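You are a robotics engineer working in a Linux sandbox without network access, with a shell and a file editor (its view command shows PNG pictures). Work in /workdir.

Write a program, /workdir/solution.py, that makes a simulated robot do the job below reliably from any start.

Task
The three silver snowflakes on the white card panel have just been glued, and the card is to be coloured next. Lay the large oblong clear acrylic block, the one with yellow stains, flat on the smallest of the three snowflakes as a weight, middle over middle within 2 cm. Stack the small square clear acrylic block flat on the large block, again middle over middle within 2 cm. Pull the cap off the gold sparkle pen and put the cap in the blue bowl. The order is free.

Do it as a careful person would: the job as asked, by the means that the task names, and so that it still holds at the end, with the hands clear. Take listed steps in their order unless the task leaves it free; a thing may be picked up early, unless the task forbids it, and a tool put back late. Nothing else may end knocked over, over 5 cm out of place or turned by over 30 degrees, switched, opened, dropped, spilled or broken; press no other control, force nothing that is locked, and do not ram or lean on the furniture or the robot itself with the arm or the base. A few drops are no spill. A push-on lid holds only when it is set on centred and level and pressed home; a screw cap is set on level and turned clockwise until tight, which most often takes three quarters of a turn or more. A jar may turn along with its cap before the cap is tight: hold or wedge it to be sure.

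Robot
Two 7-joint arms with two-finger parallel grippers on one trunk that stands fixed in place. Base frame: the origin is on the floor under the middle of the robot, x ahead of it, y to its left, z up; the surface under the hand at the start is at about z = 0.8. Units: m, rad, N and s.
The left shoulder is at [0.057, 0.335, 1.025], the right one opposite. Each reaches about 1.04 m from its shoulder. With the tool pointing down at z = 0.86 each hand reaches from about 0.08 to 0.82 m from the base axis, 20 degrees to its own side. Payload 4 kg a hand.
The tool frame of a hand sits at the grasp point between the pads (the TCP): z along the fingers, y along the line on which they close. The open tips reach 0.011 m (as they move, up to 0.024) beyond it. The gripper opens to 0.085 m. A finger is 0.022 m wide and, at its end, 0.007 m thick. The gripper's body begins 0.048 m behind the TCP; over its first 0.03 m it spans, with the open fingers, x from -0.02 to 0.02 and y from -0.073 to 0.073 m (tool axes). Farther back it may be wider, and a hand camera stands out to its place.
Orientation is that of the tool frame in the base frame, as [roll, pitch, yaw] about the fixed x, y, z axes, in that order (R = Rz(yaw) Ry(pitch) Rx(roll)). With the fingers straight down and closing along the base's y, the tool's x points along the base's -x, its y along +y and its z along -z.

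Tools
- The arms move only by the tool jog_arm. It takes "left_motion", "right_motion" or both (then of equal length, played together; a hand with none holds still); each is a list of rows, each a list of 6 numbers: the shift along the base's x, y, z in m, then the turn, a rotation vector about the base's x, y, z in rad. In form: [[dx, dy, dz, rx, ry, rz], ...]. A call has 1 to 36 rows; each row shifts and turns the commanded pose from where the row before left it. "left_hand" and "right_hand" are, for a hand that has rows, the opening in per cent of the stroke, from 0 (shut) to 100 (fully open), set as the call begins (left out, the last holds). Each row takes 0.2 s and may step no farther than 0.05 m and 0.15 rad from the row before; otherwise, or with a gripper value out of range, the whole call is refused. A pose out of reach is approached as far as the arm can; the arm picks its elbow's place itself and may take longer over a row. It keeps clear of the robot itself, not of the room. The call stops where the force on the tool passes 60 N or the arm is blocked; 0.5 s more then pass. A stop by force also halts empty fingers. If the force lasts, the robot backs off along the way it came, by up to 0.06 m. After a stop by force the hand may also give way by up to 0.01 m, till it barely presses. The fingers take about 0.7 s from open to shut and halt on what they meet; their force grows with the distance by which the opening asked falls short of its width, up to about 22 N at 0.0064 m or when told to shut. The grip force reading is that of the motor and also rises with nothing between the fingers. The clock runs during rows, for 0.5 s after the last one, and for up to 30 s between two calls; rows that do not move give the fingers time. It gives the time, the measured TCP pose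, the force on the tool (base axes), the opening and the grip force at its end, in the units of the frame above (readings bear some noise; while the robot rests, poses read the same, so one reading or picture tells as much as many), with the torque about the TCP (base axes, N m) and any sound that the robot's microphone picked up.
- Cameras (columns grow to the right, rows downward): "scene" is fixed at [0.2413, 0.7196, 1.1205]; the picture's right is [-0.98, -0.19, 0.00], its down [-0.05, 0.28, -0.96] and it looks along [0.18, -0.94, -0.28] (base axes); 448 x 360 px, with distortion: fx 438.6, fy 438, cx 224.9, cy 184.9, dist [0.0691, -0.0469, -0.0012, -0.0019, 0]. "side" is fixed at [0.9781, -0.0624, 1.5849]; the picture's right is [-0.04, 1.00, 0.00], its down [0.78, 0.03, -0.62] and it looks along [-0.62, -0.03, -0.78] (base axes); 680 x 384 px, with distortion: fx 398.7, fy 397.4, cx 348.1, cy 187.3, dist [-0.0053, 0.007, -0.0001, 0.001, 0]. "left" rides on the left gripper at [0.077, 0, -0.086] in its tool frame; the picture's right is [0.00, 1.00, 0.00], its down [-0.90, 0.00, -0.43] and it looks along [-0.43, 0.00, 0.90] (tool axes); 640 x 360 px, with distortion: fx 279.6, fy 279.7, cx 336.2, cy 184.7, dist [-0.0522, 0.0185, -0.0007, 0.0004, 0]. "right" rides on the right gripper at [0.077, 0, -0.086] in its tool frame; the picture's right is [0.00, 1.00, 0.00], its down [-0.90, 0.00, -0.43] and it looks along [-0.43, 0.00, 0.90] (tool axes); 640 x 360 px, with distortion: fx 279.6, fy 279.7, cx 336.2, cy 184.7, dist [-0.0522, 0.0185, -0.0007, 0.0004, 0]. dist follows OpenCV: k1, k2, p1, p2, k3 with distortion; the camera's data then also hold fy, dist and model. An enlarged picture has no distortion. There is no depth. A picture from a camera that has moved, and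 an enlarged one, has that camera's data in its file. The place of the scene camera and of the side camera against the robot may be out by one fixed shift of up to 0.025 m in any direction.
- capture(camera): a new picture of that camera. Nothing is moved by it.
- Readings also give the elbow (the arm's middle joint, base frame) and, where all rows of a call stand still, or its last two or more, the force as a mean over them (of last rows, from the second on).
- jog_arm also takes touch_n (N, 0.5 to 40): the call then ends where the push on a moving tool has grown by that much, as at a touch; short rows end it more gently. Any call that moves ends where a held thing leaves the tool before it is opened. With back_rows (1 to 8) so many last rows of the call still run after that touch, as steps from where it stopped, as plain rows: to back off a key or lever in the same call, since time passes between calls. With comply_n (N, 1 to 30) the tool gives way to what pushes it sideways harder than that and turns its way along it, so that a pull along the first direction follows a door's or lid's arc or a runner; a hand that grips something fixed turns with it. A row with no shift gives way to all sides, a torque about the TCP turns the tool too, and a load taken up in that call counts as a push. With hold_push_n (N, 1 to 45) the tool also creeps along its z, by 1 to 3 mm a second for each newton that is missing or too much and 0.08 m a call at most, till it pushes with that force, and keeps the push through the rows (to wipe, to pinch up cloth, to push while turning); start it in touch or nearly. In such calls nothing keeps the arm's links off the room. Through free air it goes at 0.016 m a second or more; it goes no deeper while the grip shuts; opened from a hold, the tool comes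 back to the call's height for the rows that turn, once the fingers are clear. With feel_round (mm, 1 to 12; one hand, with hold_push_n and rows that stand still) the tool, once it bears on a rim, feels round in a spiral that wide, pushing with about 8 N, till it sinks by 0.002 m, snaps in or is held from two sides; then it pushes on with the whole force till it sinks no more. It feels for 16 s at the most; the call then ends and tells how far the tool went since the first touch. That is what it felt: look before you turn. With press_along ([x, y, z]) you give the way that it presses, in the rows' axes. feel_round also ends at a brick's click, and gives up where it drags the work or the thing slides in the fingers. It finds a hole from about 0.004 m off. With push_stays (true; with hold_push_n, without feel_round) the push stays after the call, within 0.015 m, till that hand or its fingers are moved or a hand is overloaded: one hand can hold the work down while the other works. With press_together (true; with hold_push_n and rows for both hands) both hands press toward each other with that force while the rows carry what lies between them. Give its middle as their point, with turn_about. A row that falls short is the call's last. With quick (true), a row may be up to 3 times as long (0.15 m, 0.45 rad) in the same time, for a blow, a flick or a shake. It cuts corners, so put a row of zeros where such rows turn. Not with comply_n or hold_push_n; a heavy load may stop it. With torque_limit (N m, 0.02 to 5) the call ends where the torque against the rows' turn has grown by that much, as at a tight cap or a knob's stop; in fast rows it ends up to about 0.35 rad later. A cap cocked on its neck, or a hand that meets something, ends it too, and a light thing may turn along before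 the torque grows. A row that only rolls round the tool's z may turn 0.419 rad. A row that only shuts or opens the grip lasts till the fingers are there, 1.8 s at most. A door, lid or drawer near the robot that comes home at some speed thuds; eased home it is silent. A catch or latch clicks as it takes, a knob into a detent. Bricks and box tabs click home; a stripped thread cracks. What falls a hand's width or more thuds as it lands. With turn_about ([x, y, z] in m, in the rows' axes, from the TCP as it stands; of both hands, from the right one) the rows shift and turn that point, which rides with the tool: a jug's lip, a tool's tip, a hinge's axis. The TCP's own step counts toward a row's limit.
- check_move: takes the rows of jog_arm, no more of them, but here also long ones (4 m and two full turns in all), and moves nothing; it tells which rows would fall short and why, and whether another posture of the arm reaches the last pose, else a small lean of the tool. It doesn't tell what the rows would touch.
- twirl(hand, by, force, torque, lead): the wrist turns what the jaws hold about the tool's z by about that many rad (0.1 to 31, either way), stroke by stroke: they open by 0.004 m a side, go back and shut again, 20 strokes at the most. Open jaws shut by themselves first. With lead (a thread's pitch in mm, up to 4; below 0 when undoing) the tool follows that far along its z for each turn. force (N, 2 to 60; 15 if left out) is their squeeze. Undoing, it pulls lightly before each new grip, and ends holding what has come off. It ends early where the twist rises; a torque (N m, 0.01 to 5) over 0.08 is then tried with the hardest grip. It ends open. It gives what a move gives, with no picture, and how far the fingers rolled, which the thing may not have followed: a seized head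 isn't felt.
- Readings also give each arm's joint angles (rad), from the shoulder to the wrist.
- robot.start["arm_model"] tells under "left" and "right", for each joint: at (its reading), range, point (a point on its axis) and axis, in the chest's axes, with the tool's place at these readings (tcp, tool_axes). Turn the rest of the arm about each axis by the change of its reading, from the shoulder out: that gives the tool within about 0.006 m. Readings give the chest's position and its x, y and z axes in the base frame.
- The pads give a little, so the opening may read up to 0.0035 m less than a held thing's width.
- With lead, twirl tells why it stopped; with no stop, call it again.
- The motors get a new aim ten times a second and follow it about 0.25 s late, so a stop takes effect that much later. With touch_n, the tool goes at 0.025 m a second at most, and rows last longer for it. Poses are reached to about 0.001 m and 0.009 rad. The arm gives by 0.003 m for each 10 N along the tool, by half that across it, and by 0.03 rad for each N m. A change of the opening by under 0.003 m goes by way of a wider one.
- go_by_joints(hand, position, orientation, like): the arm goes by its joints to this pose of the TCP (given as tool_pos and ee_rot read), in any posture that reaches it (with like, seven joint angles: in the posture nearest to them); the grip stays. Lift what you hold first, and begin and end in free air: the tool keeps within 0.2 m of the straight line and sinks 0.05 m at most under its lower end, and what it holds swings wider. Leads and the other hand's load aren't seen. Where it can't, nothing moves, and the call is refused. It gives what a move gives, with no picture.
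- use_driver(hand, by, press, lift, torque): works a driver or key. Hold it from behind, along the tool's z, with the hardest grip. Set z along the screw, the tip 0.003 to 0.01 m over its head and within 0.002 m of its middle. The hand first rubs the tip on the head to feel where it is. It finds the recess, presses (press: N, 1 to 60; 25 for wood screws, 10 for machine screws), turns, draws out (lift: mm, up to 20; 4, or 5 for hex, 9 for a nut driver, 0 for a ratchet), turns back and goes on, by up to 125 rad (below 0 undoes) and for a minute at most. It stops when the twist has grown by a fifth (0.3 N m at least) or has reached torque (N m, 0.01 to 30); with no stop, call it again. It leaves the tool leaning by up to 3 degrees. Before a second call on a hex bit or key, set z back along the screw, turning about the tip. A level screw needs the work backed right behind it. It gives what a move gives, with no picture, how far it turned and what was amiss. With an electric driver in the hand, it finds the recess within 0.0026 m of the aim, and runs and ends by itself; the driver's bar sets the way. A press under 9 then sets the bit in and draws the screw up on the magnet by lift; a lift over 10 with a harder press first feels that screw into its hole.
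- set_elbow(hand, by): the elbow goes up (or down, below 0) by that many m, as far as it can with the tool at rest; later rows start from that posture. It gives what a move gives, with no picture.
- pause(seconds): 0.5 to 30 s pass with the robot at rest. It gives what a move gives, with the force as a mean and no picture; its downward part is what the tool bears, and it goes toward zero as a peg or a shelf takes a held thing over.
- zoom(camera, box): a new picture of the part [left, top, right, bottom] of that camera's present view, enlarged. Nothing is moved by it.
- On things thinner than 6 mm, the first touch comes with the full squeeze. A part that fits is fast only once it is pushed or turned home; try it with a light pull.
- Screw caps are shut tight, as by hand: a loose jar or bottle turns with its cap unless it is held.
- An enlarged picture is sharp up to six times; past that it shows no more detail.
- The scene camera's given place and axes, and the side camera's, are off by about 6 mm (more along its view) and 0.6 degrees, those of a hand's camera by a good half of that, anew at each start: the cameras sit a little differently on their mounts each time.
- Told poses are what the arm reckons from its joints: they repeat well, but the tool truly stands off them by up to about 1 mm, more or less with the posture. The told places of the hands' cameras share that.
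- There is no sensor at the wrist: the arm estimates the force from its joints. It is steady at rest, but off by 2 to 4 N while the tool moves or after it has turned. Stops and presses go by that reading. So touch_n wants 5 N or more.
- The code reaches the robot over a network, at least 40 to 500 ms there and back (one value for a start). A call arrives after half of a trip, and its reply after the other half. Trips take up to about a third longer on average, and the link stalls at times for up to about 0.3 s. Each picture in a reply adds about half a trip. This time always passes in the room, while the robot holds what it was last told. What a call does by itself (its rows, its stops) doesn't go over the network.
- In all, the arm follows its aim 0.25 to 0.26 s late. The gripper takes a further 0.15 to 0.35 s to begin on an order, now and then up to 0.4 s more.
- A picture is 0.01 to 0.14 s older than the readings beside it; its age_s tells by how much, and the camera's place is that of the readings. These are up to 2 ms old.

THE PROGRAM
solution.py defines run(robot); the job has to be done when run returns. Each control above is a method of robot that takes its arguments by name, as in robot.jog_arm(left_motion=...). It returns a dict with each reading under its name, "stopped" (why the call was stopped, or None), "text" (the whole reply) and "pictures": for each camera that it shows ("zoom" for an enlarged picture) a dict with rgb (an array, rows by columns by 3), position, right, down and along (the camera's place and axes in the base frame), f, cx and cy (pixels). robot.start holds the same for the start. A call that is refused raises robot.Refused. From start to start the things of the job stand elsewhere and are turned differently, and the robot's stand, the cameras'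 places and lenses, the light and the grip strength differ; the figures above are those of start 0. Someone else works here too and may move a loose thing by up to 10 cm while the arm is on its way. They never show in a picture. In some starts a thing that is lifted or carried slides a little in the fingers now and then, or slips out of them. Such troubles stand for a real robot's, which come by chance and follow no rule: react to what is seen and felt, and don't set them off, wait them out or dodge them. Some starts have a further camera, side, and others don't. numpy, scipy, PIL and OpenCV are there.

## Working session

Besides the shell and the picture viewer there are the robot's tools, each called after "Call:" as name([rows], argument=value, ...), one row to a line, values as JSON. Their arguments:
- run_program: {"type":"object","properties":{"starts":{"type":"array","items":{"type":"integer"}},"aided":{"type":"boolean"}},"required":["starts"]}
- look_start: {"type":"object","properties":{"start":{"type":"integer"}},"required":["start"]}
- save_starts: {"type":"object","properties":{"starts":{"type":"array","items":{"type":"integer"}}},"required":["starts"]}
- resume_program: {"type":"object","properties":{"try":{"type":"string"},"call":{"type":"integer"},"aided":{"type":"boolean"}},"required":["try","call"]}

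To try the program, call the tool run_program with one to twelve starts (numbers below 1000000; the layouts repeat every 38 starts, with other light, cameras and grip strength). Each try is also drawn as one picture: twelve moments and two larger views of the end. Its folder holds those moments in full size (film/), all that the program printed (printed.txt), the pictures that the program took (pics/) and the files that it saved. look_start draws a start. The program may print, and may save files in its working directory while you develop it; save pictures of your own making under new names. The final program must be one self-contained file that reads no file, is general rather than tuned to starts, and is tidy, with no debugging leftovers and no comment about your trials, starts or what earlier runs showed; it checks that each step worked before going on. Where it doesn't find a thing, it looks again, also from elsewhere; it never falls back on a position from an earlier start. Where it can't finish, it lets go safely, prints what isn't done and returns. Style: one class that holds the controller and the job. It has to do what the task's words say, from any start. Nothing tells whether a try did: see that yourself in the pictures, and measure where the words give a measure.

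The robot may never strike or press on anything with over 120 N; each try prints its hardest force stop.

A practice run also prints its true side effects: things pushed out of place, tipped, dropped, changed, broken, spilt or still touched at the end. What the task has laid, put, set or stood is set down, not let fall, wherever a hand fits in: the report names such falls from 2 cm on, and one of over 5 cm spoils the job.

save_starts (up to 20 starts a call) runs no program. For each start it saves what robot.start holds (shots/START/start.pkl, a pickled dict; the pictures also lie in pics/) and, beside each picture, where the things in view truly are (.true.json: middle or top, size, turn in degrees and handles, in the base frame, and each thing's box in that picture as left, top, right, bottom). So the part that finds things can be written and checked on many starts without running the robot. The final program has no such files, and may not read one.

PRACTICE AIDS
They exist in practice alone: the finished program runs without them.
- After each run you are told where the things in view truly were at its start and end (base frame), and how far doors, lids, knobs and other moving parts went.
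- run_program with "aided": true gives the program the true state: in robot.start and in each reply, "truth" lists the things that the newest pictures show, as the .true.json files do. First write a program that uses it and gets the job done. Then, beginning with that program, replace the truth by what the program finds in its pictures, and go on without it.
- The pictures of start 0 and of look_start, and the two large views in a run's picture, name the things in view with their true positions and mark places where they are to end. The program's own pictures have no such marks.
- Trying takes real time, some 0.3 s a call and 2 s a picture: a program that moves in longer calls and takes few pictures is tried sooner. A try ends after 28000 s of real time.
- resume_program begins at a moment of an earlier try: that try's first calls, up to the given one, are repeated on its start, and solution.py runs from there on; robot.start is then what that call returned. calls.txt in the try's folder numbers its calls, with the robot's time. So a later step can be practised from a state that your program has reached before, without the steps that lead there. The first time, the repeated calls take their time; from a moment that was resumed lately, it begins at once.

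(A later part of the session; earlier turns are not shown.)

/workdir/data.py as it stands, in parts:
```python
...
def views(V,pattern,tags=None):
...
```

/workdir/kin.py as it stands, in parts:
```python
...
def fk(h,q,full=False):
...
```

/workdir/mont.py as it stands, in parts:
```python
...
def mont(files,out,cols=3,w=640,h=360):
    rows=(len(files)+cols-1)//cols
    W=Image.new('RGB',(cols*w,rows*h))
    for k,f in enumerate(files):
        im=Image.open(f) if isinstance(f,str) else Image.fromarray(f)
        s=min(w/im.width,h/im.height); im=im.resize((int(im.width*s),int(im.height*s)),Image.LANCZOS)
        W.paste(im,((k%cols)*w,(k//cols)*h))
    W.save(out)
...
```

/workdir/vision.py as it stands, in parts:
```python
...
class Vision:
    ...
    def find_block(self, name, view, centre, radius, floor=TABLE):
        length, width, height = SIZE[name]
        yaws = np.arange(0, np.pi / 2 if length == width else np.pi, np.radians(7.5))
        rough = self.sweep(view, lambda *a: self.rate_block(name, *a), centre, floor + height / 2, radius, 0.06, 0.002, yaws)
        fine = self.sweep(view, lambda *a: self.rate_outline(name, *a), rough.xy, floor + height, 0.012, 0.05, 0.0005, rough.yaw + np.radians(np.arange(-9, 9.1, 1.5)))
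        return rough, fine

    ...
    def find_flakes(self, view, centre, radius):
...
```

```bash
cd /workdir; cat t2.py; cat data.py; cat job0.py
```

```text
from vision import *
from data import *
import time,collections,sys,itertools
np.set_printoptions(precision=1,suppress=True,linewidth=200)
V=Vision(); R=collections.defaultdict(list); what=sys.argv[1].split(',')
W={'pen':['survey','card','pen_high','pen_low','pen_after','start'],'cap':['pen_after','cap_high','cap_low','bowl_done'],'bowl':['survey','bowl_over','bowl_done','start'],'flake':['card','large_short','large_laid','small_laid','start'],'large':['survey','start','large_high','large_laid'],'small':['survey','start','small_high']}
tags=sum((W[w] for w in what),[])
for f,tag,view,v in itertools.chain(views(V,'runs/006_start[1234578]',tags),starts(V) if 'start' in tags else []):
    for n in what:
        if tag not in W[n] or NAMES[n] not in v['truth']: continue
        t=v['truth'][NAMES[n]]; c=np.array(t['centre'][:2]); yaw=0
        if n=='pen': c=c-[0,.017]
        if n=='cap' and tag=='bowl_done' and t['centre'][2]<.81: continue
        half={'pen':(.012,.09),'cap':.02,'bowl':.05,'flake':.02,'large':.04,'small':.03}[n]
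        if n=='flake': vis=min(visible(V,view,v['truth'].get(k+' silver snowflake',t),.02) for k in('small','medium','large'))
        else: vis=visible(V,view,dict(centre=[*c,t['centre'][2]]),half)
        wide=tag in('start','survey','card')
        cen,rad=(view['position'][:2]+view['along'][:2]*.3,.42) if wide else (c+.01,.12)
        if np.linalg.norm(c-cen)>rad: continue
        t0=time.time()
        if n=='pen': r=V.find_pen(view,cen,rad); yaw=np.degrees(wrap(r.yaw-np.pi/2))
        if n=='cap': r=V.find_cap(view,cen,rad,t['foot_top_z'][0]); yaw=np.degrees(wrap(r.yaw-np.pi/2,0,np.pi))*(tag!='bowl_done')
        if n=='bowl': r=V.find_bowl(view,cen,rad)
        if n=='flake': r=V.find_flakes(view,cen,rad)
        extra=0
        if n in('large','small'):
            r0,r=V.find_block(n,view,cen,rad,t['foot_top_z'][0]); extra=r.score*100; r=r._replace(score=r0.score); yaw=np.degrees(wrap(r.yaw-np.radians(t['yaw']),0,np.pi/2 if n=='small' else np.pi))
        if n=='pen': extra=100*V.gold_at(view,r.xy,r.yaw,(.08,.09))
        e=np.linalg.norm(r.xy-c)*1000
        key=(n,tag,'ok' if e<15 else 'MISS' if vis>.97 else 'unseen')
        if key[2]=='MISS': print(key,f,round(r.score,2),r.xy*1000,c*1000)
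        if key[2]=='ok' and vis<=.97: key=(n,tag,'part')
        R[key].append([r.score*100,e,abs(yaw),extra,time.time()-t0])
for k,r in sorted(R.items()): print(str(k).ljust(34),len(r),'min',np.min(r,0),'med',np.median(r,0),'max',np.max(r,0))
import pickle,glob,json,os,numpy as np
from scipy.spatial.transform import Rotation
from vision import SHIFTS
from vis0 import NAMES
def mk(V,pic,h,s,cal):
    view=dict(pic); R=Rotation.from_euler('xyz',s[h+'_ee_rot']).as_matrix(); tcp=np.array(s[h+'_tool_pos']); w=s[h+'_opening']
    if w>.084 and 'dist' in view: cal[h]=cal.get(h,0)+V.mount_error(view,tcp,R,w)
    view['shift']=SHIFTS[cal[h].argmax()]; view['raw']=view['position']; view['position']=view['position']+R@view['shift']
    view['layers']=V.colour_layers(view['rgb'],V.finger_mask(view,tcp,R,w))
    return view
def views(V,pattern,tags=None):
    for d in sorted(glob.glob(pattern)):
        cal={}; s0=pickle.load(open('shots/%d/start.pkl'%int(d.split('start')[-1]),'rb')) if int(d.split('start')[-1])<38 else None
        for h in ('left','right') if s0 else (): mk(V,s0['pictures'][h],h,s0,cal)
        for f in sorted(glob.glob(d+'/view_*.pkl')):
            tag=os.path.basename(f)[9:-4]
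            v=pickle.load(open(f,'rb')); view=mk(V,v['pic'],v['hand'],v['state'],cal)
            if tags and tag not in tags: continue
            yield f,tag,view,v
def starts(V):
    for i in range(38):
        s=pickle.load(open(f'shots/{i}/start.pkl','rb')); T={}
        for f in glob.glob(f'shots/{i}/pics/*.true.json'):
            for t in json.load(open(f))['things']: T[t['name']]=t
        for h in('left','right'):
            yield f'{i}{h}','start',mk(V,s['pictures'][h],h,s,{}),dict(truth=T,hand=h,state=s)
def visible(V,view,t,half):
    top,_=V.top_view(view,np.array(t['centre'][:2]),t['centre'][2],half,.002); return top[...,3].mean()
import numpy as np, pickle
from collections import namedtuple
from scipy.spatial.transform import Rotation
np.set_printoptions(precision=4,suppress=True)
Thing = namedtuple('Thing','xy yaw')
LEAN=np.radians(28); PEN_LEAN=np.radians(33); TABLE=.8
SIZE={'large':(.084,.064,.012),'small':(.048,.048,.010),'cap':(.04,.011,.011)}
SIDE={'left':1,'right':-1}
NAMES={'large':'large acrylic block','small':'small acrylic block','cap':'gold pen cap','pen':'gold sparkle pen','bowl':'blue sorting bowl','flake':'small silver snowflake'}
def unit(a): return np.array([np.cos(a),np.sin(a)])
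def wrap(a,mid=0.): return (a-mid+np.pi)%(2*np.pi)-np.pi+mid
def frame(az,lean): return Rotation.from_euler('ZY',[az,-lean]).as_matrix()@np.diag([1.,-1,-1])
def ext(w): return np.sqrt(.05715**2-(w/2-.0049)**2)-.0324
def drop(w,lean): return ext(w)*np.cos(lean)+.011*np.sin(lean)
class Job:
    def __init__(s,r):
        s.r=r; s.state=r.start; s.truth={}; s.seen=set(); s.note(r.start); s.n=0
    def note(s,rep):
        if 'left_tool_pos' in rep: s.state=rep
        if rep.get('truth'):
            s.seen={t['name'] for t in rep['truth']}
            for t in rep['truth']:
                o=s.truth.get(t['name'])
                if o and np.linalg.norm(np.array(o['centre'])-t['centre'])>.003: print('   truth',t['name'],o['centre'],o['yaw'],'->',t['centre'],t['yaw'],t['tilt'])
                s.truth[t['name']]=t
    def thing(s,n):
        t=s.truth[NAMES[n]]; return Thing(np.array(t['centre'][:2]),np.radians(t['yaw']))
    def pose(s,h):
        R=Rotation.from_euler('xyz',s.state[h+'_ee_rot']).as_matrix()
        return np.array(s.state[h+'_tool_pos']),wrap(np.arctan2(R[0,1],-R[1,1]),-SIDE[h]*np.pi/4),np.arctan2(R[2,0],-R[2,2])
    def move(s,goals,step=.04,n=1,**kw):
        for h,(p,az,lean) in goals.items():
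            p0,az0,l0=s.pose(h)
            n=max(n,int(np.ceil(np.linalg.norm(p-p0)/step)),int(np.ceil(np.hypot(wrap(az,-SIDE[h]*np.pi/4)-az0,lean-l0)/.13)))
        n=min(n,36)
        for h,(p,az,lean) in goals.items():
            p0,az0,l0=s.pose(h); az=wrap(az,-SIDE[h]*np.pi/4); R=Rotation.from_euler('xyz',s.state[h+'_ee_rot']).as_matrix(); rows=[]
            for i in range(1,n+1):
                R1=frame(az0+(az-az0)*i/n,l0+(lean-l0)*i/n)
                rows.append([float(x) for x in [*((p-p0)/n),*Rotation.from_matrix(R1@R.T).as_rotvec()]]); R=R1
            kw[h+'_motion']=rows
        rep=s.r.jog_arm(**kw); s.note(rep)
        for h,(p,az,lean) in goals.items():
            print('GO',h,p,round(np.degrees(az)),'->',rep[h+'_tool_pos'],'F',rep[h+'_contact_force'],'w',rep[h+'_opening'],rep[h+'_gripper_force'],rep['stopped'],{k:v for k,v in rep.items() if not (k.startswith(('left_','right_','chest','truth','text','pict','stopped')) or 'allow' in k)})
        return rep
    def go(s,h,xy=None,z=None,az=None,lean=None,w=None,**kw):
        p,a,l=s.pose(h)
        if w is not None: kw[h+'_hand']=float(min(100,w/.085*100))
        return s.move({h:(np.r_[p[:2] if xy is None else xy,p[2] if z is None else z],a if az is None else az,l if lean is None else lean)},**kw)
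    def look(s,h,tag,box=None):
        rep=s.r.capture(camera=h) if box is None else s.r.zoom(camera=h,box=box); s.note(rep)
        pic=next(iter(rep['pictures'].values()))
        pickle.dump(dict(pic=pic,hand=h,tag=tag,state={k:v for k,v in s.state.items() if k not in('pictures','truth')},truth=dict(s.truth),seen=s.seen),open(f'view_{s.n:03d}_{tag}.pkl','wb')); s.n+=1
    def park(s,h):
        p,a,l=s.pose(h)
        if p[2]<.92: s.go(h,z=.93)
        goal=np.array([.36,SIDE[h]*.45])
        if np.linalg.norm(p[:2]-goal)>.02: s.go(h,goal,1.06,0.,LEAN,w=.085)
    def strain(s,h,xy,z,az,lean=LEAN):
        w=np.r_[xy,z]-.3095*frame(az,lean)[:,2]; d=w-[.057,SIDE[h]*.335,1.025]; r=np.linalg.norm(d)
        rel=abs(wrap(az-np.arctan2(d[1],d[0])))
        return ((r-.5)/.21)**4+(rel/2.2)**2+(rel/2.2)**8+max(0,.2-w[0])*20
    def place_az(s,h,xy):
        d=xy-[.057,SIDE[h]*.335]; return np.arctan2(d[1],d[0])
    def choose(s,name,t,goal):
        opts=[]
        for h in SIDE:
            for k in range(0,4,1 if name=='small' else 2):
                az=t.yaw+k*np.pi/2
                opts.append((s.strain(h,t.xy,.825,az)+s.strain(h,t.xy,.92,az)+s.strain(h,goal,.87,s.place_az(h,goal)),h,az))
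        return min(opts)[1:]
    def pick(s,name,goal,floor=TABLE):
        w=SIZE[name][1]
        for k in range(4):
            t=s.thing(name); h,az=s.choose(name,t,goal)
            if name=='cap': h,az='right',np.pi/2+wrap(2*(t.yaw-np.pi/2))/2
            s.park('left' if h=='right' else 'right')
            z=floor+.002+drop(w,LEAN)
            s.go(h,t.xy-unit(az)*.0035,z+.10,az,LEAN,w=.085); s.look(h,name+'_high')
            if np.linalg.norm(s.thing(name).xy-t.xy)>.004: continue
            s.go(h,z=z+.035,w=w+.024); s.look(h,name+'_low')
            if np.linalg.norm(s.thing(name).xy-t.xy)>.004: s.go(h,z=z+.1); continue
            s.go(h,t.xy-unit(az)*.0035,z,step=.004,touch_n=6)
            s.go(h,w=max(0,w-.012),n=5); s.look(h,name+'_grip')
            if abs(s.state[h+'_opening']-w)<.004:
                s.go(h,z=z+.038,step=.01); s.look(h,name+'_held')
                if abs(s.state[h+'_opening']-w)<.004: return h
            s.go(h,z=z+.1,w=.085); s.look(h,'lost')
    def held(s,h,name): return abs(s.state[h+'_opening']-SIZE[name][1])<.004
    def lay(s,name,target,floor):
        w=SIZE[name][1]
        for k in range(4):
            goal=s.thing(target).xy
            h=s.pick(name,goal); az=s.place_az(h,goal)
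            rep=s.go(h,goal-unit(az)*.095,None,az,LEAN,step=.025); s.look(h,name+'_short')
            if s.held(h,name):
                goal=s.thing(target).xy
                rep=s.go(h,goal-unit(az)*.0035,None,az,LEAN,step=.025); s.look(h,name+'_over')
            if s.held(h,name):
                z=floor+.002+drop(w,LEAN)
                s.go(h,z=z+.008,step=.01); s.go(h,z=z-.008,step=.001,touch_n=6)
                s.go(h,w=w+.02,n=5); s.go(h,z=z+.04,step=.01,w=.085); s.look(h,name+'_laidlow')
                s.go(h,goal-unit(az)*.03,z+.09); s.look(h,name+'_laid'); s.look(h,name+'_laidzoom',[200,110,472,263])
                print('RESULT',name,s.thing(name).xy-s.thing(target).xy)
                if np.linalg.norm(s.thing(name).xy-s.thing(target).xy)<.015: return
            else:
                s.go(h,z=.95,w=.085); s.look(h,'lost')
    def run(s):
        s.move({h:(np.array([.36,SIDE[h]*.26,1.08]),0.,LEAN) for h in SIDE})
        for h in SIDE: s.look(h,'survey')
        s.go('right',[.58,-.12],1.02,.3,LEAN); s.look('right','card')
        s.lay('large','flake',.804); s.lay('small','large',.816)
        s.park('left')
        z=TABLE+.002+drop(.011,PEN_LEAN); az=np.pi/2; u=unit(az)
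        for k in range(3):
            c=s.thing('pen').xy
            s.go('right',c-u*.04,z+.10,az,PEN_LEAN,w=.085); s.look('right','pen_high')
            s.go('right',c-u*.0535,z+.035,az,PEN_LEAN,w=.03); s.look('right','pen_low')
            if np.linalg.norm(s.thing('pen').xy-c)<.004: break
        s.go('right',z=z,step=.004,touch_n=6); s.go('right',w=0,n=5); s.look('right','pen_grip')
        c=s.thing('cap').xy
        s.go('left',c+u*.07,z+.06,-az,PEN_LEAN,w=.03); s.go('left',c+u*.0065,z+.025); s.look('left','pen_capview')
        s.go('left',z=z,step=.004,touch_n=6); s.go('left',w=0,n=5)
        s.go('left',c+u*.0665,step=.004); s.look('left','pen_pulled'); s.look('right','pen_pulled')
        s.go('left',w=.025,n=5); s.go('left',z=z+.06,step=.01); s.park('left')
        s.go('right',w=.025,n=5); s.go('right',z=z+.1,step=.02); s.look('right','pen_after')
        for k in range(3):
            b=s.thing('bowl').xy
            h=s.pick('cap',b); z=TABLE+.002+drop(.011,LEAN)
            s.go(h,z=z+.055,step=.01)
            az=s.place_az(h,b)
            for i in range(3):
                b=s.thing('bowl').xy
                if s.held(h,'cap'): s.go(h,b-unit(az)*.03,None,az,LEAN,step=.025); s.look(h,'bowl_over')
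                if np.linalg.norm(b-s.thing('bowl').xy)<.004: break
            if s.held(h,'cap'): break
            s.go(h,z=.95,w=.085); s.look(h,'lost')
        s.go(h,b,None); s.go(h,z=z+.018,step=.01); s.go(h,z=z,step=.001,touch_n=6)
        s.go(h,w=.025,n=5); s.go(h,z=z+.06,step=.02); s.go(h,b-unit(az)*.02,z+.1,w=.085); s.look(h,'bowl_done')
        s.park(h)
def run(robot): Job(robot).run()
```

```bash
cd /workdir; cat o1.txt; cat o2.txt; ps aux | grep t2.py | head; cat kin.py; cat mont.py; cat vis0.py
```

```text
('bowl', 'bowl_done', 'ok')        5 min [75.3  0.7  0.   0.   0. ] med [75.6  2.2  0.   0.   0. ] max [77.1  2.5  0.   0.   0.1]
('bowl', 'bowl_done', 'part')      2 min [76.4  1.1  0.   0.   0. ] med [77.   1.9  0.   0.   0. ] max [77.6  2.7  0.   0.   0. ]
('bowl', 'bowl_over', 'part')      5 min [58.4  1.1  0.   0.   0. ] med [75.7  2.5  0.   0.   0. ] max [76.1  3.2  0.   0.   0.1]
('bowl', 'bowl_over', 'unseen')    2 min [ 4.5 16.1  0.   0.   0. ] med [ 7.6 49.2  0.   0.   0. ] max [10.8 82.3  0.   0.   0. ]
('bowl', 'start', 'ok')            17 min [61.4  0.3  0.   0.   0.3] med [72.5  2.   0.   0.   0.4] max [75.9  4.7  0.   0.   0.5]
('bowl', 'start', 'part')          13 min [24.3  0.7  0.   0.   0.3] med [42.   2.5  0.   0.   0.3] max [72.4  6.3  0.   0.   0.5]
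('bowl', 'start', 'unseen')        6 min [ 17.8 253.1   0.    0.    0.3] med [ 21.7 289.3   0.    0.    0.3] max [ 32.3 658.    0.    0.    0.4]
('bowl', 'survey', 'ok')           7 min [68.8  1.3  0.   0.   0.3] med [72.8  2.9  0.   0.   0.4] max [74.1  4.3  0.   0.   0.4]
('cap', 'bowl_done', 'ok')         5 min [95.7  0.7  0.   0.   0.2] med [96.2  2.   0.   0.   0.3] max [96.7  2.4  0.   0.   0.5]
('cap', 'cap_high', 'ok')          8 min [75.3  0.7  0.   0.   0.2] med [78.7  1.7  1.   0.   0.3] max [80.4  3.2  2.   0.   0.4]
('cap', 'cap_low', 'part')         8 min [78.6  0.5  0.   0.   0.2] med [81.8  1.5  1.   0.   0.2] max [82.8  2.5  2.   0.   0.3]
('cap', 'pen_after', 'ok')         7 min [78.6  0.7  0.   0.   0.2] med [82.6  2.2  0.   0.   0.2] max [83.8  3.8  2.   0.   0.3]
('pen', 'card', 'ok')              3 min [79.7  0.8  0.  43.   3.7] med [80.1  2.5  0.  43.9  4. ] max [82.6  3.9  0.  46.4  4.4]
('pen', 'card', 'part')            1 min [79.8  3.7  1.  43.9  3.8] med [79.8  3.7  1.  43.9  3.8] max [79.8  3.7  1.  43.9  3.8]
('pen', 'card', 'unseen')          3 min [38.  91.8  0.   0.   3.4] med [39.8 93.2  5.   0.   3.7] max [40.8 95.4  7.   0.   4.3]
('pen', 'pen_after', 'ok')         7 min [78.8  1.   0.   2.4  0.7] med [80.1  1.8  0.   5.2  0.7] max [81.1  4.7  1.   6.2  1.1]
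('pen', 'pen_high', 'ok')          7 min [78.6  0.7  0.  43.6  0.7] med [80.1  2.2  0.  53.3  0.8] max [81.1  3.6  1.  57.9  1. ]
('pen', 'pen_low', 'ok')           7 min [77.9  1.1  0.  66.4  0.8] med [79.8  1.6  1.  72.8  0.9] max [80.3  4.   1.  77.2  1.2]
('pen', 'start', 'ok')             55 min [63.2  0.1  0.  16.8  2.9] med [73.1  2.1  0.  49.5  3.7] max [79.8  6.5  1.  71.2  4.7]
('pen', 'start', 'part')           5 min [44.8  1.6  0.  38.6  2.9] med [71.3  1.9  0.  43.7  3.7] max [76.4  5.4  1.  63.7  4.1]
('pen', 'start', 'unseen')         10 min [28.3 52.   0.   0.   3. ] med [ 41.3  88.2 179.    0.3   3.6] max [ 46.1 422.9 180.   38.9   4.2]
('pen', 'survey', 'ok')            7 min [71.7  1.6  0.  38.2  3.6] med [74.   3.   0.  50.9  3.8] max [76.7  4.7  0.  60.7  4.4]
('pen', 'survey', 'part')          5 min [46.3  5.9  0.  37.6  3.4] med [51.1  7.   0.  47.8  4. ] max [57.5 10.3  1.  56.7  4.5]
agent     1855  0.0  0.0   4320  2680 ?        S    07:00   0:00 grep t2.py
import numpy as np, pickle
from scipy.spatial.transform import Rotation as Rot
from scipy.optimize import least_squares
S=pickle.load(open('/workdir/shots/0/start.pkl','rb'))
def fk(h,q,full=False):
    m=S['arm_model'][h]; R=np.eye(3); t=np.zeros(3); pts=[]
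    for a,p,d in zip(m['axis'],m['point'],np.array(q)-m['at']):
        a=np.array(a);p=np.array(p)
        pts.append(R@p+t+[0,0,1.0247])
        Ri=Rot.from_rotvec(a/np.linalg.norm(a)*d).as_matrix()
        t=R@(p-Ri@p)+t; R=R@Ri
    P=R@np.array(m['tcp'])+t+[0,0,1.0247]; O=R@np.array(m['tool_axes']).T
    return (P,O,pts) if full else (P,O)
def ik(h,P,O,q0,w=0.01):
    m=S['arm_model'][h]; lo,hi=np.array(m['range']).T
    def f(q):
        p,o=fk(h,q); return np.r_[p-P,0.3*Rot.from_matrix(o@O.T).as_rotvec(),w*(q-q0)]
    r=least_squares(f,np.clip(q0,lo+.01,hi-.01),bounds=(lo,hi)); return r.x,np.linalg.norm(r.fun[:6])
def frame(az,tilt=0):
    # az: direction of camera (tool x); tilt>0: hand leans back toward the camera side
    R0=np.array([[1,0,0],[0,-1,0],[0,0,-1.]])
    return Rot.from_euler('z',az).as_matrix()@Rot.from_euler('y',tilt).as_matrix()@R0
if __name__=='__main__':
    np.set_printoptions(precision=2,suppress=True)
    for h,P in [('left',[.456,-.06,.825]),('left',[.77,-.067,.825]),('left',[.3,.2,.825]),('right',[.456,-.168,.825]),('right',[.77,0.03,.825]),('right',[.33,-.15,.825]),('right',[.4,-.58,.825])]:
        q0=np.array(S['arm_model'][h]['at'])
        print(h,P)
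        for az in [90,120,150,180,210,240,270,300]:
            q,e=ik(h,np.array(P),frame(np.radians(az)),q0,0.003)
            print('  ',az,q,round(e,4),fk(h,q,True)[2][3])
import sys
from PIL import Image
def mont(files,out,cols=3,w=640,h=360):
    rows=(len(files)+cols-1)//cols
    W=Image.new('RGB',(cols*w,rows*h))
    for k,f in enumerate(files):
        im=Image.open(f) if isinstance(f,str) else Image.fromarray(f)
        s=min(w/im.width,h/im.height); im=im.resize((int(im.width*s),int(im.height*s)),Image.LANCZOS)
        W.paste(im,((k%cols)*w,(k//cols)*h))
    W.save(out)
if __name__=='__main__':
    mont(sys.argv[2:],'/workdir/pics/m.png',int(sys.argv[1]))
import pickle,glob,numpy as np,cv2
from mont import mont
NAMES={'large':'large acrylic block','small':'small acrylic block','cap':'gold pen cap','pen':'gold sparkle pen','bowl':'blue sorting bowl','flake':'small silver snowflake'}
def project(p,P):
    d=P-p['position']; z=d@p['along']; x=d@p['right']/z; y=d@p['down']/z
    k1,k2,p1,p2,k3=p.get('dist',np.zeros(5)); r=x*x+y*y; g=1+r*(k1+r*(k2+r*k3))
    return p['f']*(x*g+2*p1*x*y+p2*(r+2*x*x))+p['cx'],p.get('fy',p['f'])*(y*g+p1*(r+2*y*y)+2*p2*x*y)+p['cy']
def ortho(p,c,z,half,res):
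    g=np.arange(-half,half,res); X,Y=np.meshgrid(c[0]+g,c[1]+g,indexing='ij')
    u,v=project(p,np.dstack([X,Y,np.full_like(X,z)]))
    return cv2.remap(p['rgb'],u.astype('f4'),v.astype('f4'),cv2.INTER_CUBIC)
if __name__=='__main__':
    ims=[]
    for st in [1,2,3,4,5,7,8]:
        for tag,n in [('large_high','large'),('large_grip','large'),('small_high','small'),('small_low','small'),('large_laid','large'),('small_laidlow','small'),('small_laidzoom','small')]:
            v=pickle.load(open(sorted(glob.glob(f'runs/006_start{st}/view_*_{tag}.pkl'))[-1],'rb'))
            t=v['truth'][NAMES[n]]; im=ortho(v['pic'],t['centre'],t['foot_top_z'][1],.068,.0005)
            a=np.radians(t['yaw']); R=np.array([[np.cos(a),-np.sin(a)],[np.sin(a),np.cos(a)]])
            for sx in(-1,1):
                for sy in(-1,1):
                    q=R@np.array([sx*t['size'][0],sy*t['size'][1]])/2/.0005+136
                    cv2.circle(im,(int(q[1]),int(q[0])),2,(255,0,0),-1)
            ims.append(im)
    mont(ims,'pics/m.png',7,272,272)
```

```bash
cd /workdir; python3 - <<'E'
import pickle,numpy as np
np.set_printoptions(precision=3,suppress=True,linewidth=200)
S=pickle.load(open('shots/0/start.pkl','rb'))
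for h in('left','right'):
    m=S['arm_model'][h]
    print(h,{k:np.array(v) for k,v in m.items()})
for i in (0,1,2,6,13,21,22,36):
    s=pickle.load(open(f'shots/{i}/start.pkl','rb'))
    print(i,*[(np.array(s[h+'_joint angles']),np.array(s[h+'_tool_pos']),np.array(s[h+'_elbow'])) for h in('left','right')])
print(S.keys())
E
grep -h "truth" runs/006_start*/printed.txt | head -60
```

```text
left {'at': array([-0.542,  0.468, -1.404,  1.496,  0.463,  1.561,  2.296]), 'range': array([[-3.054,  3.054],
       [-2.199,  2.199],
       [-3.054,  3.054],
       [ 0.035,  2.531],
       [-3.054,  3.054],
       [-2.042,  2.042],
       [-3.054,  3.054]]), 'point': array([[ 0.06 ,  0.33 , -0.128],
       [ 0.057,  0.335,  0.   ],
       [ 0.135,  0.389,  0.188],
       [ 0.212,  0.434,  0.378],
       [ 0.346,  0.274,  0.379],
       [ 0.416,  0.195,  0.379],
       [ 0.417,  0.195,  0.211]]), 'axis': array([[ 0.   ,  0.   , -1.   ],
       [-0.516,  0.857,  0.   ],
       [ 0.387,  0.233,  0.892],
       [ 0.668,  0.596, -0.445],
       [ 0.663, -0.749, -0.008],
       [ 0.749,  0.663,  0.002],
       [ 0.002,  0.   , -1.   ]]), 'slides': array([False, False, False, False, False, False, False]), 'tcp': array([0.417, 0.195, 0.069]), 'tool_axes': array([[-1.   ,  0.001, -0.002],
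       [ 0.001,  1.   ,  0.   ],
       [ 0.002,  0.   , -1.   ]])}
right {'at': array([-0.398,  0.559, -1.102,  1.4  ,  0.495,  1.477,  2.457]), 'range': array([[-3.054,  3.054],
       [-2.199,  2.199],
       [-3.054,  3.054],
       [ 0.035,  2.531],
       [-3.054,  3.054],
       [-2.042,  2.042],
       [-3.054,  3.054]]), 'point': array([[ 0.06 , -0.33 , -0.128],
       [ 0.058, -0.335,  0.   ],
       [ 0.158, -0.384,  0.178],
       [ 0.258, -0.423,  0.36 ],
       [ 0.415, -0.287,  0.344],
       [ 0.497, -0.22 ,  0.334],
       [ 0.497, -0.22 ,  0.166]]), 'axis': array([[ 0.   ,  0.   ,  1.   ],
       [ 0.388,  0.922,  0.   ],
       [-0.489,  0.206, -0.848],
       [-0.522,  0.71 ,  0.473],
       [-0.772, -0.629,  0.092],
       [-0.632,  0.775, -0.   ],
       [-0.002, -0.001,  1.   ]]), 'slides': array([False, False, False, False, False, False, False]), 'tcp': array([ 0.497, -0.22 ,  0.024]), 'tool_axes': array([[-1.   ,  0.001, -0.002],
       [ 0.001,  1.   ,  0.001],
       [ 0.002,  0.001, -1.   ]])}
0 (array([-0.543,  0.468, -1.403,  1.496,  0.463,  1.56 ,  2.295]), array([0.417, 0.195, 1.094]), array([0.212, 0.434, 1.403])) (array([-0.398,  0.559, -1.103,  1.4  ,  0.496,  1.477,  2.457]), array([ 0.497, -0.22 ,  1.049]), array([ 0.258, -0.423,  1.385]))
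1 (array([-0.274,  0.419, -0.705,  1.532,  0.278,  1.293,  2.677]), array([0.487, 0.241, 1.016]), array([0.219, 0.382, 1.411])) (array([ 0.113,  0.394, -0.604,  1.417,  0.223,  1.398,  2.423]), array([ 0.447, -0.109,  1.052]), array([ 0.218, -0.319,  1.415]))
2 (array([-0.152,  0.377, -0.55 ,  1.433,  0.195,  1.386,  2.738]), array([0.491, 0.232, 1.052]), array([0.209, 0.359, 1.417])) (array([-0.586,  0.361, -1.278,  1.55 ,  0.347,  1.487,  2.438]), array([ 0.409, -0.21 ,  1.087]), array([ 0.173, -0.417,  1.421]))
6 (array([ 0.166,  0.449,  0.634,  1.398, -0.264,  1.379, -2.672]), array([0.522, 0.44 , 1.031]), array([0.245, 0.306, 1.402])) (array([ 0.759,  0.305, -0.007,  1.389,  0.003,  1.449,  2.374]), array([ 0.375, -0.026,  1.078]), array([ 0.155, -0.247,  1.426]))
13 (array([ 2.196, -0.757,  1.365,  1.663,  0.74 ,  1.644,  2.302]), array([0.441, 0.318, 1.053]), array([0.235, 0.555, 1.335])) (array([ 0.152,  0.403, -0.572,  1.405,  0.218,  1.396,  2.416]), array([ 0.449, -0.101,  1.05 ]), array([ 0.221, -0.312,  1.413]))
21 (array([ 2.185, -0.862,  1.428,  1.548,  0.859,  1.693,  2.449]), array([0.488, 0.379, 1.037]), array([0.251, 0.581, 1.303])) (array([ 0.602,  0.291, -0.173,  1.55 ,  0.051,  1.304,  2.361]), array([ 0.373, -0.049,  1.036]), array([ 0.162, -0.267,  1.428]))
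22 (array([ 0.475,  0.531,  1.129,  1.37 , -0.476,  1.531, -2.527]), array([0.518, 0.414, 1.06 ]), array([0.258, 0.238, 1.385])) (array([ 0.168,  0.403, -0.555,  1.401,  0.211,  1.395,  2.419]), array([ 0.449, -0.099,  1.05 ]), array([ 0.221, -0.309,  1.413]))
36 (array([ 0.443,  0.623,  1.011,  1.381, -0.524,  1.419, -2.585]), array([0.556, 0.389, 1.003]), array([0.29 , 0.23 , 1.363])) (array([ 0.175,  0.485, -0.696,  1.276,  0.305,  1.485,  2.302]), array([ 0.456, -0.066,  1.064]), array([ 0.251, -0.303,  1.399]))
dict_keys(['stopped', 'text', 'time_s', 'left_tool_pos', 'left_ee_rot', 'left_contact_force', 'left_moment', 'left_opening', 'left_gripper_force', 'left_joint angles', 'left_elbow', 'right_tool_pos', 'right_ee_rot', 'right_contact_force', 'right_moment', 'right_opening', 'right_gripper_force', 'right_joint angles', 'right_elbow', 'chest position', 'chest axes', 'pictures', 'arm_model'])
   truth large acrylic block [0.398, 0.134, 0.806] -90.0 -> [0.398, 0.134, 0.845] -90.0 1
   truth large acrylic block [0.398, 0.133, 0.845] -90.0 -> [0.588, -0.059, 0.844] -153.0 0
   truth large acrylic block [0.588, -0.06, 0.844] -153.0 -> [0.669, -0.018, 0.844] -153.0 0
   truth large acrylic block [0.669, -0.018, 0.844] -153.0 -> [0.668, -0.017, 0.819] -153.0 0
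   truth large acrylic block [0.668, -0.017, 0.819] -153.0 -> [0.668, -0.018, 0.81] -153.0 0
   truth small acrylic block [0.284, 0.199, 0.805] 66.0 -> [0.284, 0.2, 0.842] 66.0 0
   truth small acrylic block [0.284, 0.2, 0.842] 66.0 -> [0.588, -0.06, 0.842] 27.0 1
   truth small acrylic block [0.588, -0.06, 0.842] 27.0 -> [0.667, -0.017, 0.841] 27.0 0
   truth small acrylic block [0.667, -0.018, 0.841] 27.0 -> [0.668, -0.018, 0.829] 27.0 0
   truth small acrylic block [0.668, -0.018, 0.829] 27.0 -> [0.668, -0.017, 0.822] 27.0 0
   truth gold pen cap [0.407, -0.06, 0.806] -7.0 -> [0.406, 0.001, 0.806] -4.0 90
   truth gold pen cap [0.407, 0.001, 0.806] 25.0 -> [0.407, 0.001, 0.844] 2.0 90
   truth gold pen cap [0.407, 0.001, 0.844] 3.0 -> [0.407, 0.001, 0.861] 139.0 90
   truth gold pen cap [0.407, 0.001, 0.861] 139.0 -> [0.33, -0.132, 0.861] -51.0 90
   truth gold pen cap [0.33, -0.134, 0.862] -53.0 -> [0.331, -0.134, 0.858] -99.0 90
   truth blue sorting bowl [0.31, -0.191, 0.821] -59.0 -> [0.315, -0.212, 0.821] -53.0 0
   truth gold pen cap [0.331, -0.134, 0.858] -99.0 -> [0.332, -0.133, 0.846] -137.0 91
   truth gold pen cap [0.332, -0.133, 0.846] -137.0 -> [0.321, -0.145, 0.807] -40.0 90
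   truth large acrylic block [0.426, 0.096, 0.806] -90.0 -> [0.419, 0.077, 0.806] -90.0 0
   truth large acrylic block [0.419, 0.077, 0.806] -90.0 -> [0.407, 0.04, 0.806] -90.0 0
   truth large acrylic block [0.407, 0.04, 0.806] -90.0 -> [0.399, 0.016, 0.806] -90.0 0
   truth large acrylic block [0.398, 0.017, 0.806] -90.0 -> [0.397, 0.016, 0.844] -90.0 0
   truth large acrylic block [0.397, 0.016, 0.843] -90.0 -> [0.685, -0.054, 0.843] -156.0 1
   truth large acrylic block [0.685, -0.054, 0.843] -156.0 -> [0.769, -0.017, 0.843] -156.0 0
   truth large acrylic block [0.768, -0.016, 0.843] -156.0 -> [0.769, -0.016, 0.817] -156.0 1
   truth large acrylic block [0.769, -0.016, 0.817] -156.0 -> [0.769, -0.016, 0.81] -156.0 0
   truth small acrylic block [0.514, 0.085, 0.805] 138.0 -> [0.514, 0.085, 0.843] 138.0 0
   truth small acrylic block [0.514, 0.085, 0.843] 138.0 -> [0.684, -0.054, 0.841] 114.0 0
   truth small acrylic block [0.684, -0.054, 0.842] 114.0 -> [0.768, -0.016, 0.842] 114.0 0
   truth small acrylic block [0.768, -0.016, 0.842] 114.0 -> [0.768, -0.016, 0.828] 114.0 0
   truth small acrylic block [0.768, -0.016, 0.828] 114.0 -> [0.768, -0.016, 0.821] 114.0 0
   truth gold pen cap [0.505, -0.06, 0.806] 2.0 -> [0.506, 0.0, 0.806] -9.0 90
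   truth gold pen cap [0.506, 0.0, 0.806] 30.0 -> [0.506, 0.0, 0.844] 16.0 90
   truth gold pen cap [0.506, 0.0, 0.844] 28.0 -> [0.506, -0.001, 0.861] 19.0 90
   truth gold pen cap [0.506, -0.001, 0.861] 19.0 -> [0.382, -0.468, 0.861] -98.0 90
   truth gold pen cap [0.382, -0.468, 0.861] -100.0 -> [0.411, -0.479, 0.86] 167.0 90
   truth gold pen cap [0.411, -0.479, 0.86] 167.0 -> [0.411, -0.479, 0.825] 164.0 90
   truth gold pen cap [0.411, -0.479, 0.825] 164.0 -> [0.411, -0.479, 0.813] 142.0 90
   truth large acrylic block [0.359, -0.077, 0.806] -90.0 -> [0.367, -0.029, 0.806] -92.0 0
   truth large acrylic block [0.367, -0.029, 0.806] -92.0 -> [0.369, -0.019, 0.806] -93.0 0
   truth large acrylic block [0.369, -0.019, 0.806] -93.0 -> [0.376, 0.021, 0.806] -93.0 0
   truth large acrylic block [0.376, 0.021, 0.806] -93.0 -> [0.376, 0.021, 0.844] -93.0 0
   truth large acrylic block [0.376, 0.021, 0.844] -93.0 -> [0.637, -0.057, 0.843] -154.0 0
   truth large acrylic block [0.637, -0.058, 0.843] -154.0 -> [0.719, -0.018, 0.843] -154.0 0
   truth large acrylic block [0.719, -0.018, 0.843] -154.0 -> [0.719, -0.018, 0.817] -154.0 0
   truth large acrylic block [0.719, -0.018, 0.817] -154.0 -> [0.719, -0.017, 0.81] -154.0 0
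   truth small acrylic block [0.451, 0.032, 0.805] 98.0 -> [0.452, 0.032, 0.843] 98.0 0
   truth small acrylic block [0.452, 0.032, 0.843] 98.0 -> [0.637, -0.056, 0.842] 116.0 1
   truth small acrylic block [0.637, -0.056, 0.842] 116.0 -> [0.719, -0.017, 0.842] 116.0 0
   truth small acrylic block [0.719, -0.018, 0.842] 116.0 -> [0.718, -0.018, 0.828] 116.0 0
   truth small acrylic block [0.718, -0.018, 0.828] 116.0 -> [0.72, -0.017, 0.821] 116.0 0
   truth gold pen cap [0.456, -0.06, 0.806] 176.0 -> [0.456, -0.001, 0.806] -4.0 90
   truth gold pen cap [0.457, -0.001, 0.806] 0.0 -> [0.457, -0.006, 0.806] -91.0 90
   truth gold pen cap [0.458, -0.006, 0.806] 180.0 -> [0.458, -0.005, 0.844] -145.0 90
   truth gold pen cap [0.458, -0.005, 0.844] -170.0 -> [0.457, -0.005, 0.86] -165.0 90
   truth gold pen cap [0.457, -0.005, 0.86] -165.0 -> [0.399, -0.296, 0.861] 159.0 90
   truth gold pen cap [0.399, -0.296, 0.861] 160.0 -> [0.424, -0.305, 0.861] 165.0 90
   truth gold pen cap [0.424, -0.305, 0.861] 165.0 -> [0.425, -0.306, 0.825] 177.0 90
   truth gold pen cap [0.425, -0.306, 0.825] 177.0 -> [0.425, -0.306, 0.813] 131.0 90
   truth large acrylic block [0.378, -0.19, 0.806] -90.0 -> [0.378, -0.19, 0.844] -90.0 0
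```

```bash
cd /workdir; cat o2.txt; ls runs; ls runs/006_start7 | head -80
```

```text
003_start0
004_start0
005_start0
006_start1
006_start2
006_start3
006_start4
006_start5
006_start6
006_start7
006_start8
calls.txt
film
film.png
pics
printed.txt
solution.py
view_000_survey.pkl
view_001_survey.pkl
view_002_card.pkl
view_003_large_high.pkl
view_004_large_low.pkl
view_005_large_grip.pkl
view_006_large_held.pkl
view_007_lost.pkl
view_008_large_high.pkl
view_009_large_low.pkl
view_010_large_grip.pkl
view_011_large_held.pkl
view_012_large_short.pkl
view_013_lost.pkl
view_014_large_high.pkl
view_015_large_low.pkl
view_016_large_grip.pkl
view_017_large_held.pkl
view_018_large_short.pkl
view_019_large_over.pkl
view_020_large_laidlow.pkl
view_021_large_laid.pkl
view_022_large_laidzoom.pkl
view_023_small_high.pkl
view_024_small_low.pkl
view_025_small_grip.pkl
view_026_small_held.pkl
view_027_small_short.pkl
view_028_small_over.pkl
view_029_small_laidlow.pkl
view_030_small_laid.pkl
view_031_small_laidzoom.pkl
view_032_pen_high.pkl
view_033_pen_low.pkl
view_034_pen_grip.pkl
view_035_pen_capview.pkl
view_036_pen_pulled.pkl
view_037_pen_pulled.pkl
view_038_pen_after.pkl
view_039_cap_high.pkl
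view_040_cap_low.pkl
view_041_cap_grip.pkl
view_042_cap_held.pkl
view_043_bowl_over.pkl
view_044_bowl_done.pkl
```

```bash
cd /workdir; sed -n 1,50p runs/006_start7/printed.txt | cut -c1-260; cat o2.txt
```

```text
GO left [0.36 0.26 1.08] 0 -> [0.361, 0.2612, 1.0814] F [5.8, -1.9, -5.5] w 0.0851 0.1 None {'time_s': 5.7}
GO right [ 0.36 -0.26  1.08] 0 -> [0.3591, -0.2596, 1.0798] F [2.0, 0.9, -2.2] w 0.0851 0.1 None {'time_s': 5.7}
GO right [ 0.58 -0.12  1.02] 17 -> [0.5803, -0.1205, 1.0201] F [0.6, 0.4, -2.2] w 0.0851 0.1 None {'time_s': 8.7}
GO right [ 0.36 -0.45  1.06] 0 -> [0.3604, -0.45, 1.0603] F [1.3, 2.4, -3.1] w 0.0851 0.0 None {'time_s': 12.0}
GO left [ 0.478  -0.0275  0.923 ] -90 -> [0.4778, -0.0284, 0.9221] F [3.5, 0.1, -3.6] w 0.0851 0.1 None {'time_s': 15.4}
GO left [ 0.4778 -0.0284  0.858 ] -90 -> [0.4771, -0.0285, 0.8584] F [4.0, -0.9, -3.3] w 0.0851 0.0 None {'time_s': 16.9}
GO left [ 0.478  -0.0275  0.823 ] -90 -> [0.4784, -0.0274, 0.8229] F [-0.2, 0.5, -0.6] w 0.0851 0.1 None {'time_s': 19.8}
GO left [ 0.4784 -0.0274  0.8229] -90 -> [0.4792, -0.027, 0.8249] F [0.0, 0.7, 1.8] w 0.064 39.8 None {'time_s': 21.5}
GO left [ 0.4792 -0.027   0.861 ] -90 -> [0.4791, -0.0267, 0.8596] F [-1.2, 0.4, -1.9] w 0.0525 0.1 None {'time_s': 23.4}
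GO left [ 0.4791 -0.0267  0.923 ] -90 -> [0.4787, -0.0267, 0.923] F [-1.2, -0.4, -1.3] w 0.0851 0.0 None {'time_s': 25.5}
GO left [ 0.4779 -0.0275  0.923 ] -89 -> [0.4778, -0.0281, 0.9223] F [-1.9, -0.2, -0.7] w 0.0851 0.2 None {'time_s': 26.9}
GO left [ 0.4778 -0.0281  0.858 ] -89 -> [0.4782, -0.028, 0.858] F [-1.1, 0.1, -2.2] w 0.0851 0.0 None {'time_s': 28.4}
GO left [ 0.4779 -0.0275  0.823 ] -89 -> [0.4776, -0.0266, 0.8229] F [0.2, 0.2, 2.6] w 0.0851 0.1 None {'time_s': 31.3}
GO left [ 0.4776 -0.0266  0.8229] -89 -> [0.479, -0.0266, 0.8248] F [0.6, 0.0, 5.0] w 0.064 40.0 None {'time_s': 33.0}
   truth large acrylic block [0.479, -0.031, 0.806] -89.0 -> [0.478, -0.031, 0.838] -89.0 0
GO left [ 0.479  -0.0266  0.861 ] -89 -> [0.4781, -0.0263, 0.8597] F [0.0, -1.1, 0.0] w 0.064 0.2 None {'time_s': 35.0}
   truth large acrylic block [0.478, -0.031, 0.838] -89.0 -> [0.48, -0.03, 0.806] -90.0 0
GO left [0.5866 0.0304 0.8597] -30 -> [0.4779, -0.0264, 0.8593] F [-0.1, -0.5, 1.2] w 0.0525 0.1 stopped in row 1 (left hand): the held thing left the tool; the commanded pose is now the measured one {'time_s': 36.3}
GO left [ 0.4779 -0.0264  0.95  ] -89 -> [0.4777, -0.0266, 0.9503] F [-0.7, -0.6, 0.3] w 0.0851 0.0 None {'time_s': 38.0}
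GO left [ 0.481  -0.0265  0.923 ] -90 -> [0.4813, -0.0269, 0.9224] F [-0.6, -0.3, 0.6] w 0.0851 0.1 None {'time_s': 39.3}
GO left [ 0.4813 -0.0269  0.858 ] -90 -> [0.4815, -0.0269, 0.8583] F [1.0, -0.6, 1.6] w 0.0851 0.1 None {'time_s': 40.8}
GO left [ 0.481  -0.0265  0.823 ] -90 -> [0.4802, -0.0266, 0.8231] F [-0.1, -0.4, 1.0] w 0.0851 0.1 None {'time_s': 43.7}
GO left [ 0.4802 -0.0266  0.8231] -90 -> [0.4817, -0.0262, 0.825] F [0.7, 0.1, 2.4] w 0.064 39.5 None {'time_s': 45.4}
   truth large acrylic block [0.482, -0.03, 0.806] -90.0 -> [0.48, -0.03, 0.84] -90.0 0
GO left [ 0.4817 -0.0262  0.861 ] -90 -> [0.4806, -0.0265, 0.8592] F [-0.8, 1.3, -0.9] w 0.064 40.1 None {'time_s': 47.3}
   truth large acrylic block [0.48, -0.03, 0.84] -90.0 -> [0.589, 0.028, 0.84] -30.0 0
GO left [0.5866 0.0304 0.8592] -30 -> [0.5867, 0.0302, 0.8597] F [0.4, 1.0, -1.5] w 0.064 39.8 None {'time_s': 50.2}
   truth large acrylic block [0.589, 0.028, 0.84] -30.0 -> [0.669, -0.017, 0.84] -30.0 0
GO left [ 0.666  -0.0153  0.8597] -30 -> [0.6665, -0.0153, 0.8593] F [1.3, 1.6, -1.7] w 0.064 40.2 None {'time_s': 52.3}
   truth large acrylic block [0.669, -0.017, 0.84] -30.0 -> [0.668, -0.017, 0.816] -30.0 0
GO left [ 0.6665 -0.0153  0.835 ] -30 -> [0.6661, -0.0151, 0.8351] F [0.6, 2.0, -0.2] w 0.064 39.5 None {'time_s': 54.0}
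   truth large acrylic block [0.668, -0.017, 0.816] -30.0 -> [0.669, -0.017, 0.811] -30.0 0
GO left [ 0.6661 -0.0151  0.819 ] -30 -> [0.6661, -0.0155, 0.83] F [-0.2, -0.4, 1.1] w 0.064 40.2 stopped in row 12 (left hand): the force on the tool changed by as much as was asked; the commanded pose now lies on the row's line, as far along as the tool got 
GO left [ 0.6661 -0.0155  0.83  ] -30 -> [0.6661, -0.0155, 0.8299] F [-0.4, 0.0, 0.4] w 0.084 0.0 None {'time_s': 58.9}
GO left [ 0.6661 -0.0155  0.867 ] -30 -> [0.6656, -0.0155, 0.8674] F [0.5, -1.0, -1.6] w 0.084 0.2 None {'time_s': 60.5}
GO left [ 0.643 -0.002  0.917] -30 -> [0.6433, -0.0021, 0.9171] F [0.9, -0.1, -0.3] w 0.084 0.1 None {'time_s': 62.2}
RESULT large [-0.001  0.   ]
GO left [ 0.6433 -0.0021  0.93  ] -30 -> [0.6428, -0.0019, 0.9297] F [0.8, -0.3, -1.5] w 0.084 0.0 None {'time_s': 64.0}
GO left [0.36 0.45 1.06] 0 -> [0.3603, 0.4504, 1.0594] F [1.1, -1.5, -0.4] w 0.084 0.1 None {'time_s': 67.7}
GO right [0.3849 0.0937 0.9261] 71 -> [0.3851, 0.0931, 0.9263] F [-1.3, 0.8, -1.6] w 0.0851 0.0 None {'time_s': 72.2}
GO right [0.3851 0.0931 0.8611] 71 -> [0.3843, 0.0937, 0.8612] F [-1.0, 1.6, 0.7] w 0.0724 0.1 None {'time_s': 75.0}
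GO right [0.3849 0.0937 0.8261] 71 -> [0.3853, 0.0937, 0.8252] F [-0.7, -0.7, 0.0] w 0.0724 0.1 None {'time_s': 77.8}
GO right [0.3853 0.0937 0.8252] 71 -> [0.3853, 0.0937, 0.8255] F [-1.1, 0.1, 0.4] w 0.0479 39.6 None {'time_s': 79.6}
   truth small acrylic block [0.386, 0.097, 0.805] -109.0 -> [0.386, 0.097, 0.844] -109.0 0
GO right [0.3853 0.0937 0.8641] 71 -> [0.3852, 0.0941, 0.8652] F [-0.8, -0.7, -1.4] w 0.0479 39.8 None {'time_s': 81.5}
   truth small acrylic block [0.386, 0.097, 0.844] -109.0 -> [0.586, -0.06, 0.838] -152.0 3
GO right [ 0.5837 -0.0609  0.8652] 27 -> [0.5831, -0.0615, 0.8644] F [-0.2, -1.3, -2.2] w 0.0479 39.8 None {'time_s': 85.0}
   truth small acrylic block [0.586, -0.06, 0.838] -152.0 -> [0.667, -0.017, 0.838] -152.0 3
GO right [ 0.6649 -0.0186  0.8644] 27 -> [0.6644, -0.0193, 0.8641] F [-1.5, -0.2, -1.7] w 0.0479 39.5 None {'time_s': 87.0}
   truth small acrylic block [0.667, -0.017, 0.838] -152.0 -> [0.668, -0.017, 0.824] -152.0 3
```

```bash
cd /workdir; cat > k2.py <<'E'
import numpy as np
from kin import fk
from scipy.spatial.transform import Rotation
np.set_printoptions(precision=3,suppress=True,linewidth=200)
SIDE={'left':1,'right':-1}
def frame(az,lean): return Rotation.from_euler('ZY',[az,-lean]).as_matrix()@np.diag([1.,-1,-1])
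def wrap(a, mid=0., period=2*np.pi): return (a-mid+period/2) % period-period/2+mid
def posture(h,p,az,lean,c0=0,s5=1,s7=1):
    side=SIDE[h]; R=frame(az,lean); d=p-.3095*R[:,2]-[.057,side*.335,1.025]; r=np.linalg.norm(d); a,b=.4208,.3143
    head=np.arctan2(d[1],d[0])
    bend=np.arccos(np.clip((r*r-a*a-b*b)/(2*a*b),-1,1)); pitch=np.arccos(d[2]/r)-np.arctan2(b*np.sin(bend),a+b*np.cos(bend))
    w=Rotation.from_matrix(Rotation.from_euler('ZY',[head,pitch+bend]).as_matrix().T@R).as_euler('ZYZ')
    return np.array([-side*head,pitch,0,bend,s5*side*w[0],w[1],wrap(s7*side*w[2]+c0)])
if __name__=='__main__':
  for h in SIDE:
    for c0 in(0,np.pi,np.pi/2,-np.pi/2):
        for s5 in(1,-1):
            for s7 in(1,-1):
                e=[]
                for p,az in(([.45,.1,.9],.3),([.6,-.2,.85],-1.)):
                    q=posture(h,np.array(p),az,.49,c0,s5,s7); P,O=fk(h,q)
                    e+=[np.linalg.norm(P-p),Rotation.from_matrix(O@frame(az,.49).T).magnitude()]
                if max(e)<.2: print(h,c0,s5,s7,np.array(e),q)
E
python3 k2.py; cat o2.txt
```

```text
left 3.141592653589793 1 1 [0.006 0.    0.007 0.   ] [ 0.726  0.952  0.     1.102 -0.219  0.624  0.422]
right 3.141592653589793 1 1 [0.006 0.    0.006 0.   ] [ 0.506  0.768  0.     1.511  0.626  0.931 -1.905]
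```

```bash
cd /workdir; for i in $(seq 1 56); do [ -f /tmp/bash_jobs.1000/aefef5f33bbb/rc ] && break; sleep 10; done; cat o2.txt | cut -c1-200
```

```text
(no output)
```

```bash
cd /workdir; cat > t3.py <<'E'
from vision import *
from data import *
import time
V=Vision()
f,tag,view,v=next(views(V,'runs/006_start1',['card']))
cen=view['position'][:2]+view['along'][:2]*.3
for n,fn in [('flake',lambda:V.find_flakes(view,cen,.42)),('large',lambda:V.find_block('large',view,cen,.42)),('small',lambda:V.find_block('small',view,cen,.42))]:
    t=time.time(); r=fn(); print(n,r,time.time()-t)
E
timeout 300 python3 t3.py; ps aux | grep t2.py | head -2
```

```text
flake Thing(xy=array([ 0.67239142, -0.01561336]), yaw=0.0, score=0.6823975443840027) 1.5953867435455322
large (Thing(xy=array([0.39639142, 0.13838664]), yaw=np.float64(0.0), score=0.5335506200790405), Thing(xy=array([0.40039142, 0.13488664]), yaw=np.float64(0.0), score=0.237778902053833)) 11.040095806121826
small (Thing(xy=array([ 0.62946394, -0.04650943]), yaw=np.float64(0.916297857297023), score=0.7393471598625183), Thing(xy=array([ 0.62979408, -0.04788457]), yaw=np.float64(1.0210176124166828), score=0.23390302062034607)) 6.1536924839019775
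agent     2132  0.0  0.0   4320  2640 ?        S    07:13   0:00 grep t2.py
```

```bash
cd /workdir; kill -- -$(cat /tmp/bash_jobs.1000/aefef5f33bbb/pid); python3 - <<'E'
import pickle,glob
from mont import mont
ims=[]
for s in (1,4):
    for f in sorted(glob.glob(f'runs/006_start{s}/view_00[012]_*.pkl')): ims.append(pickle.load(open(f,'rb'))['pic']['rgb'])
mont([ims[i] for i in (0,3,1,4,2,5)],'pics/m.png',2,800,450)
E
```

```text
(no output)
```

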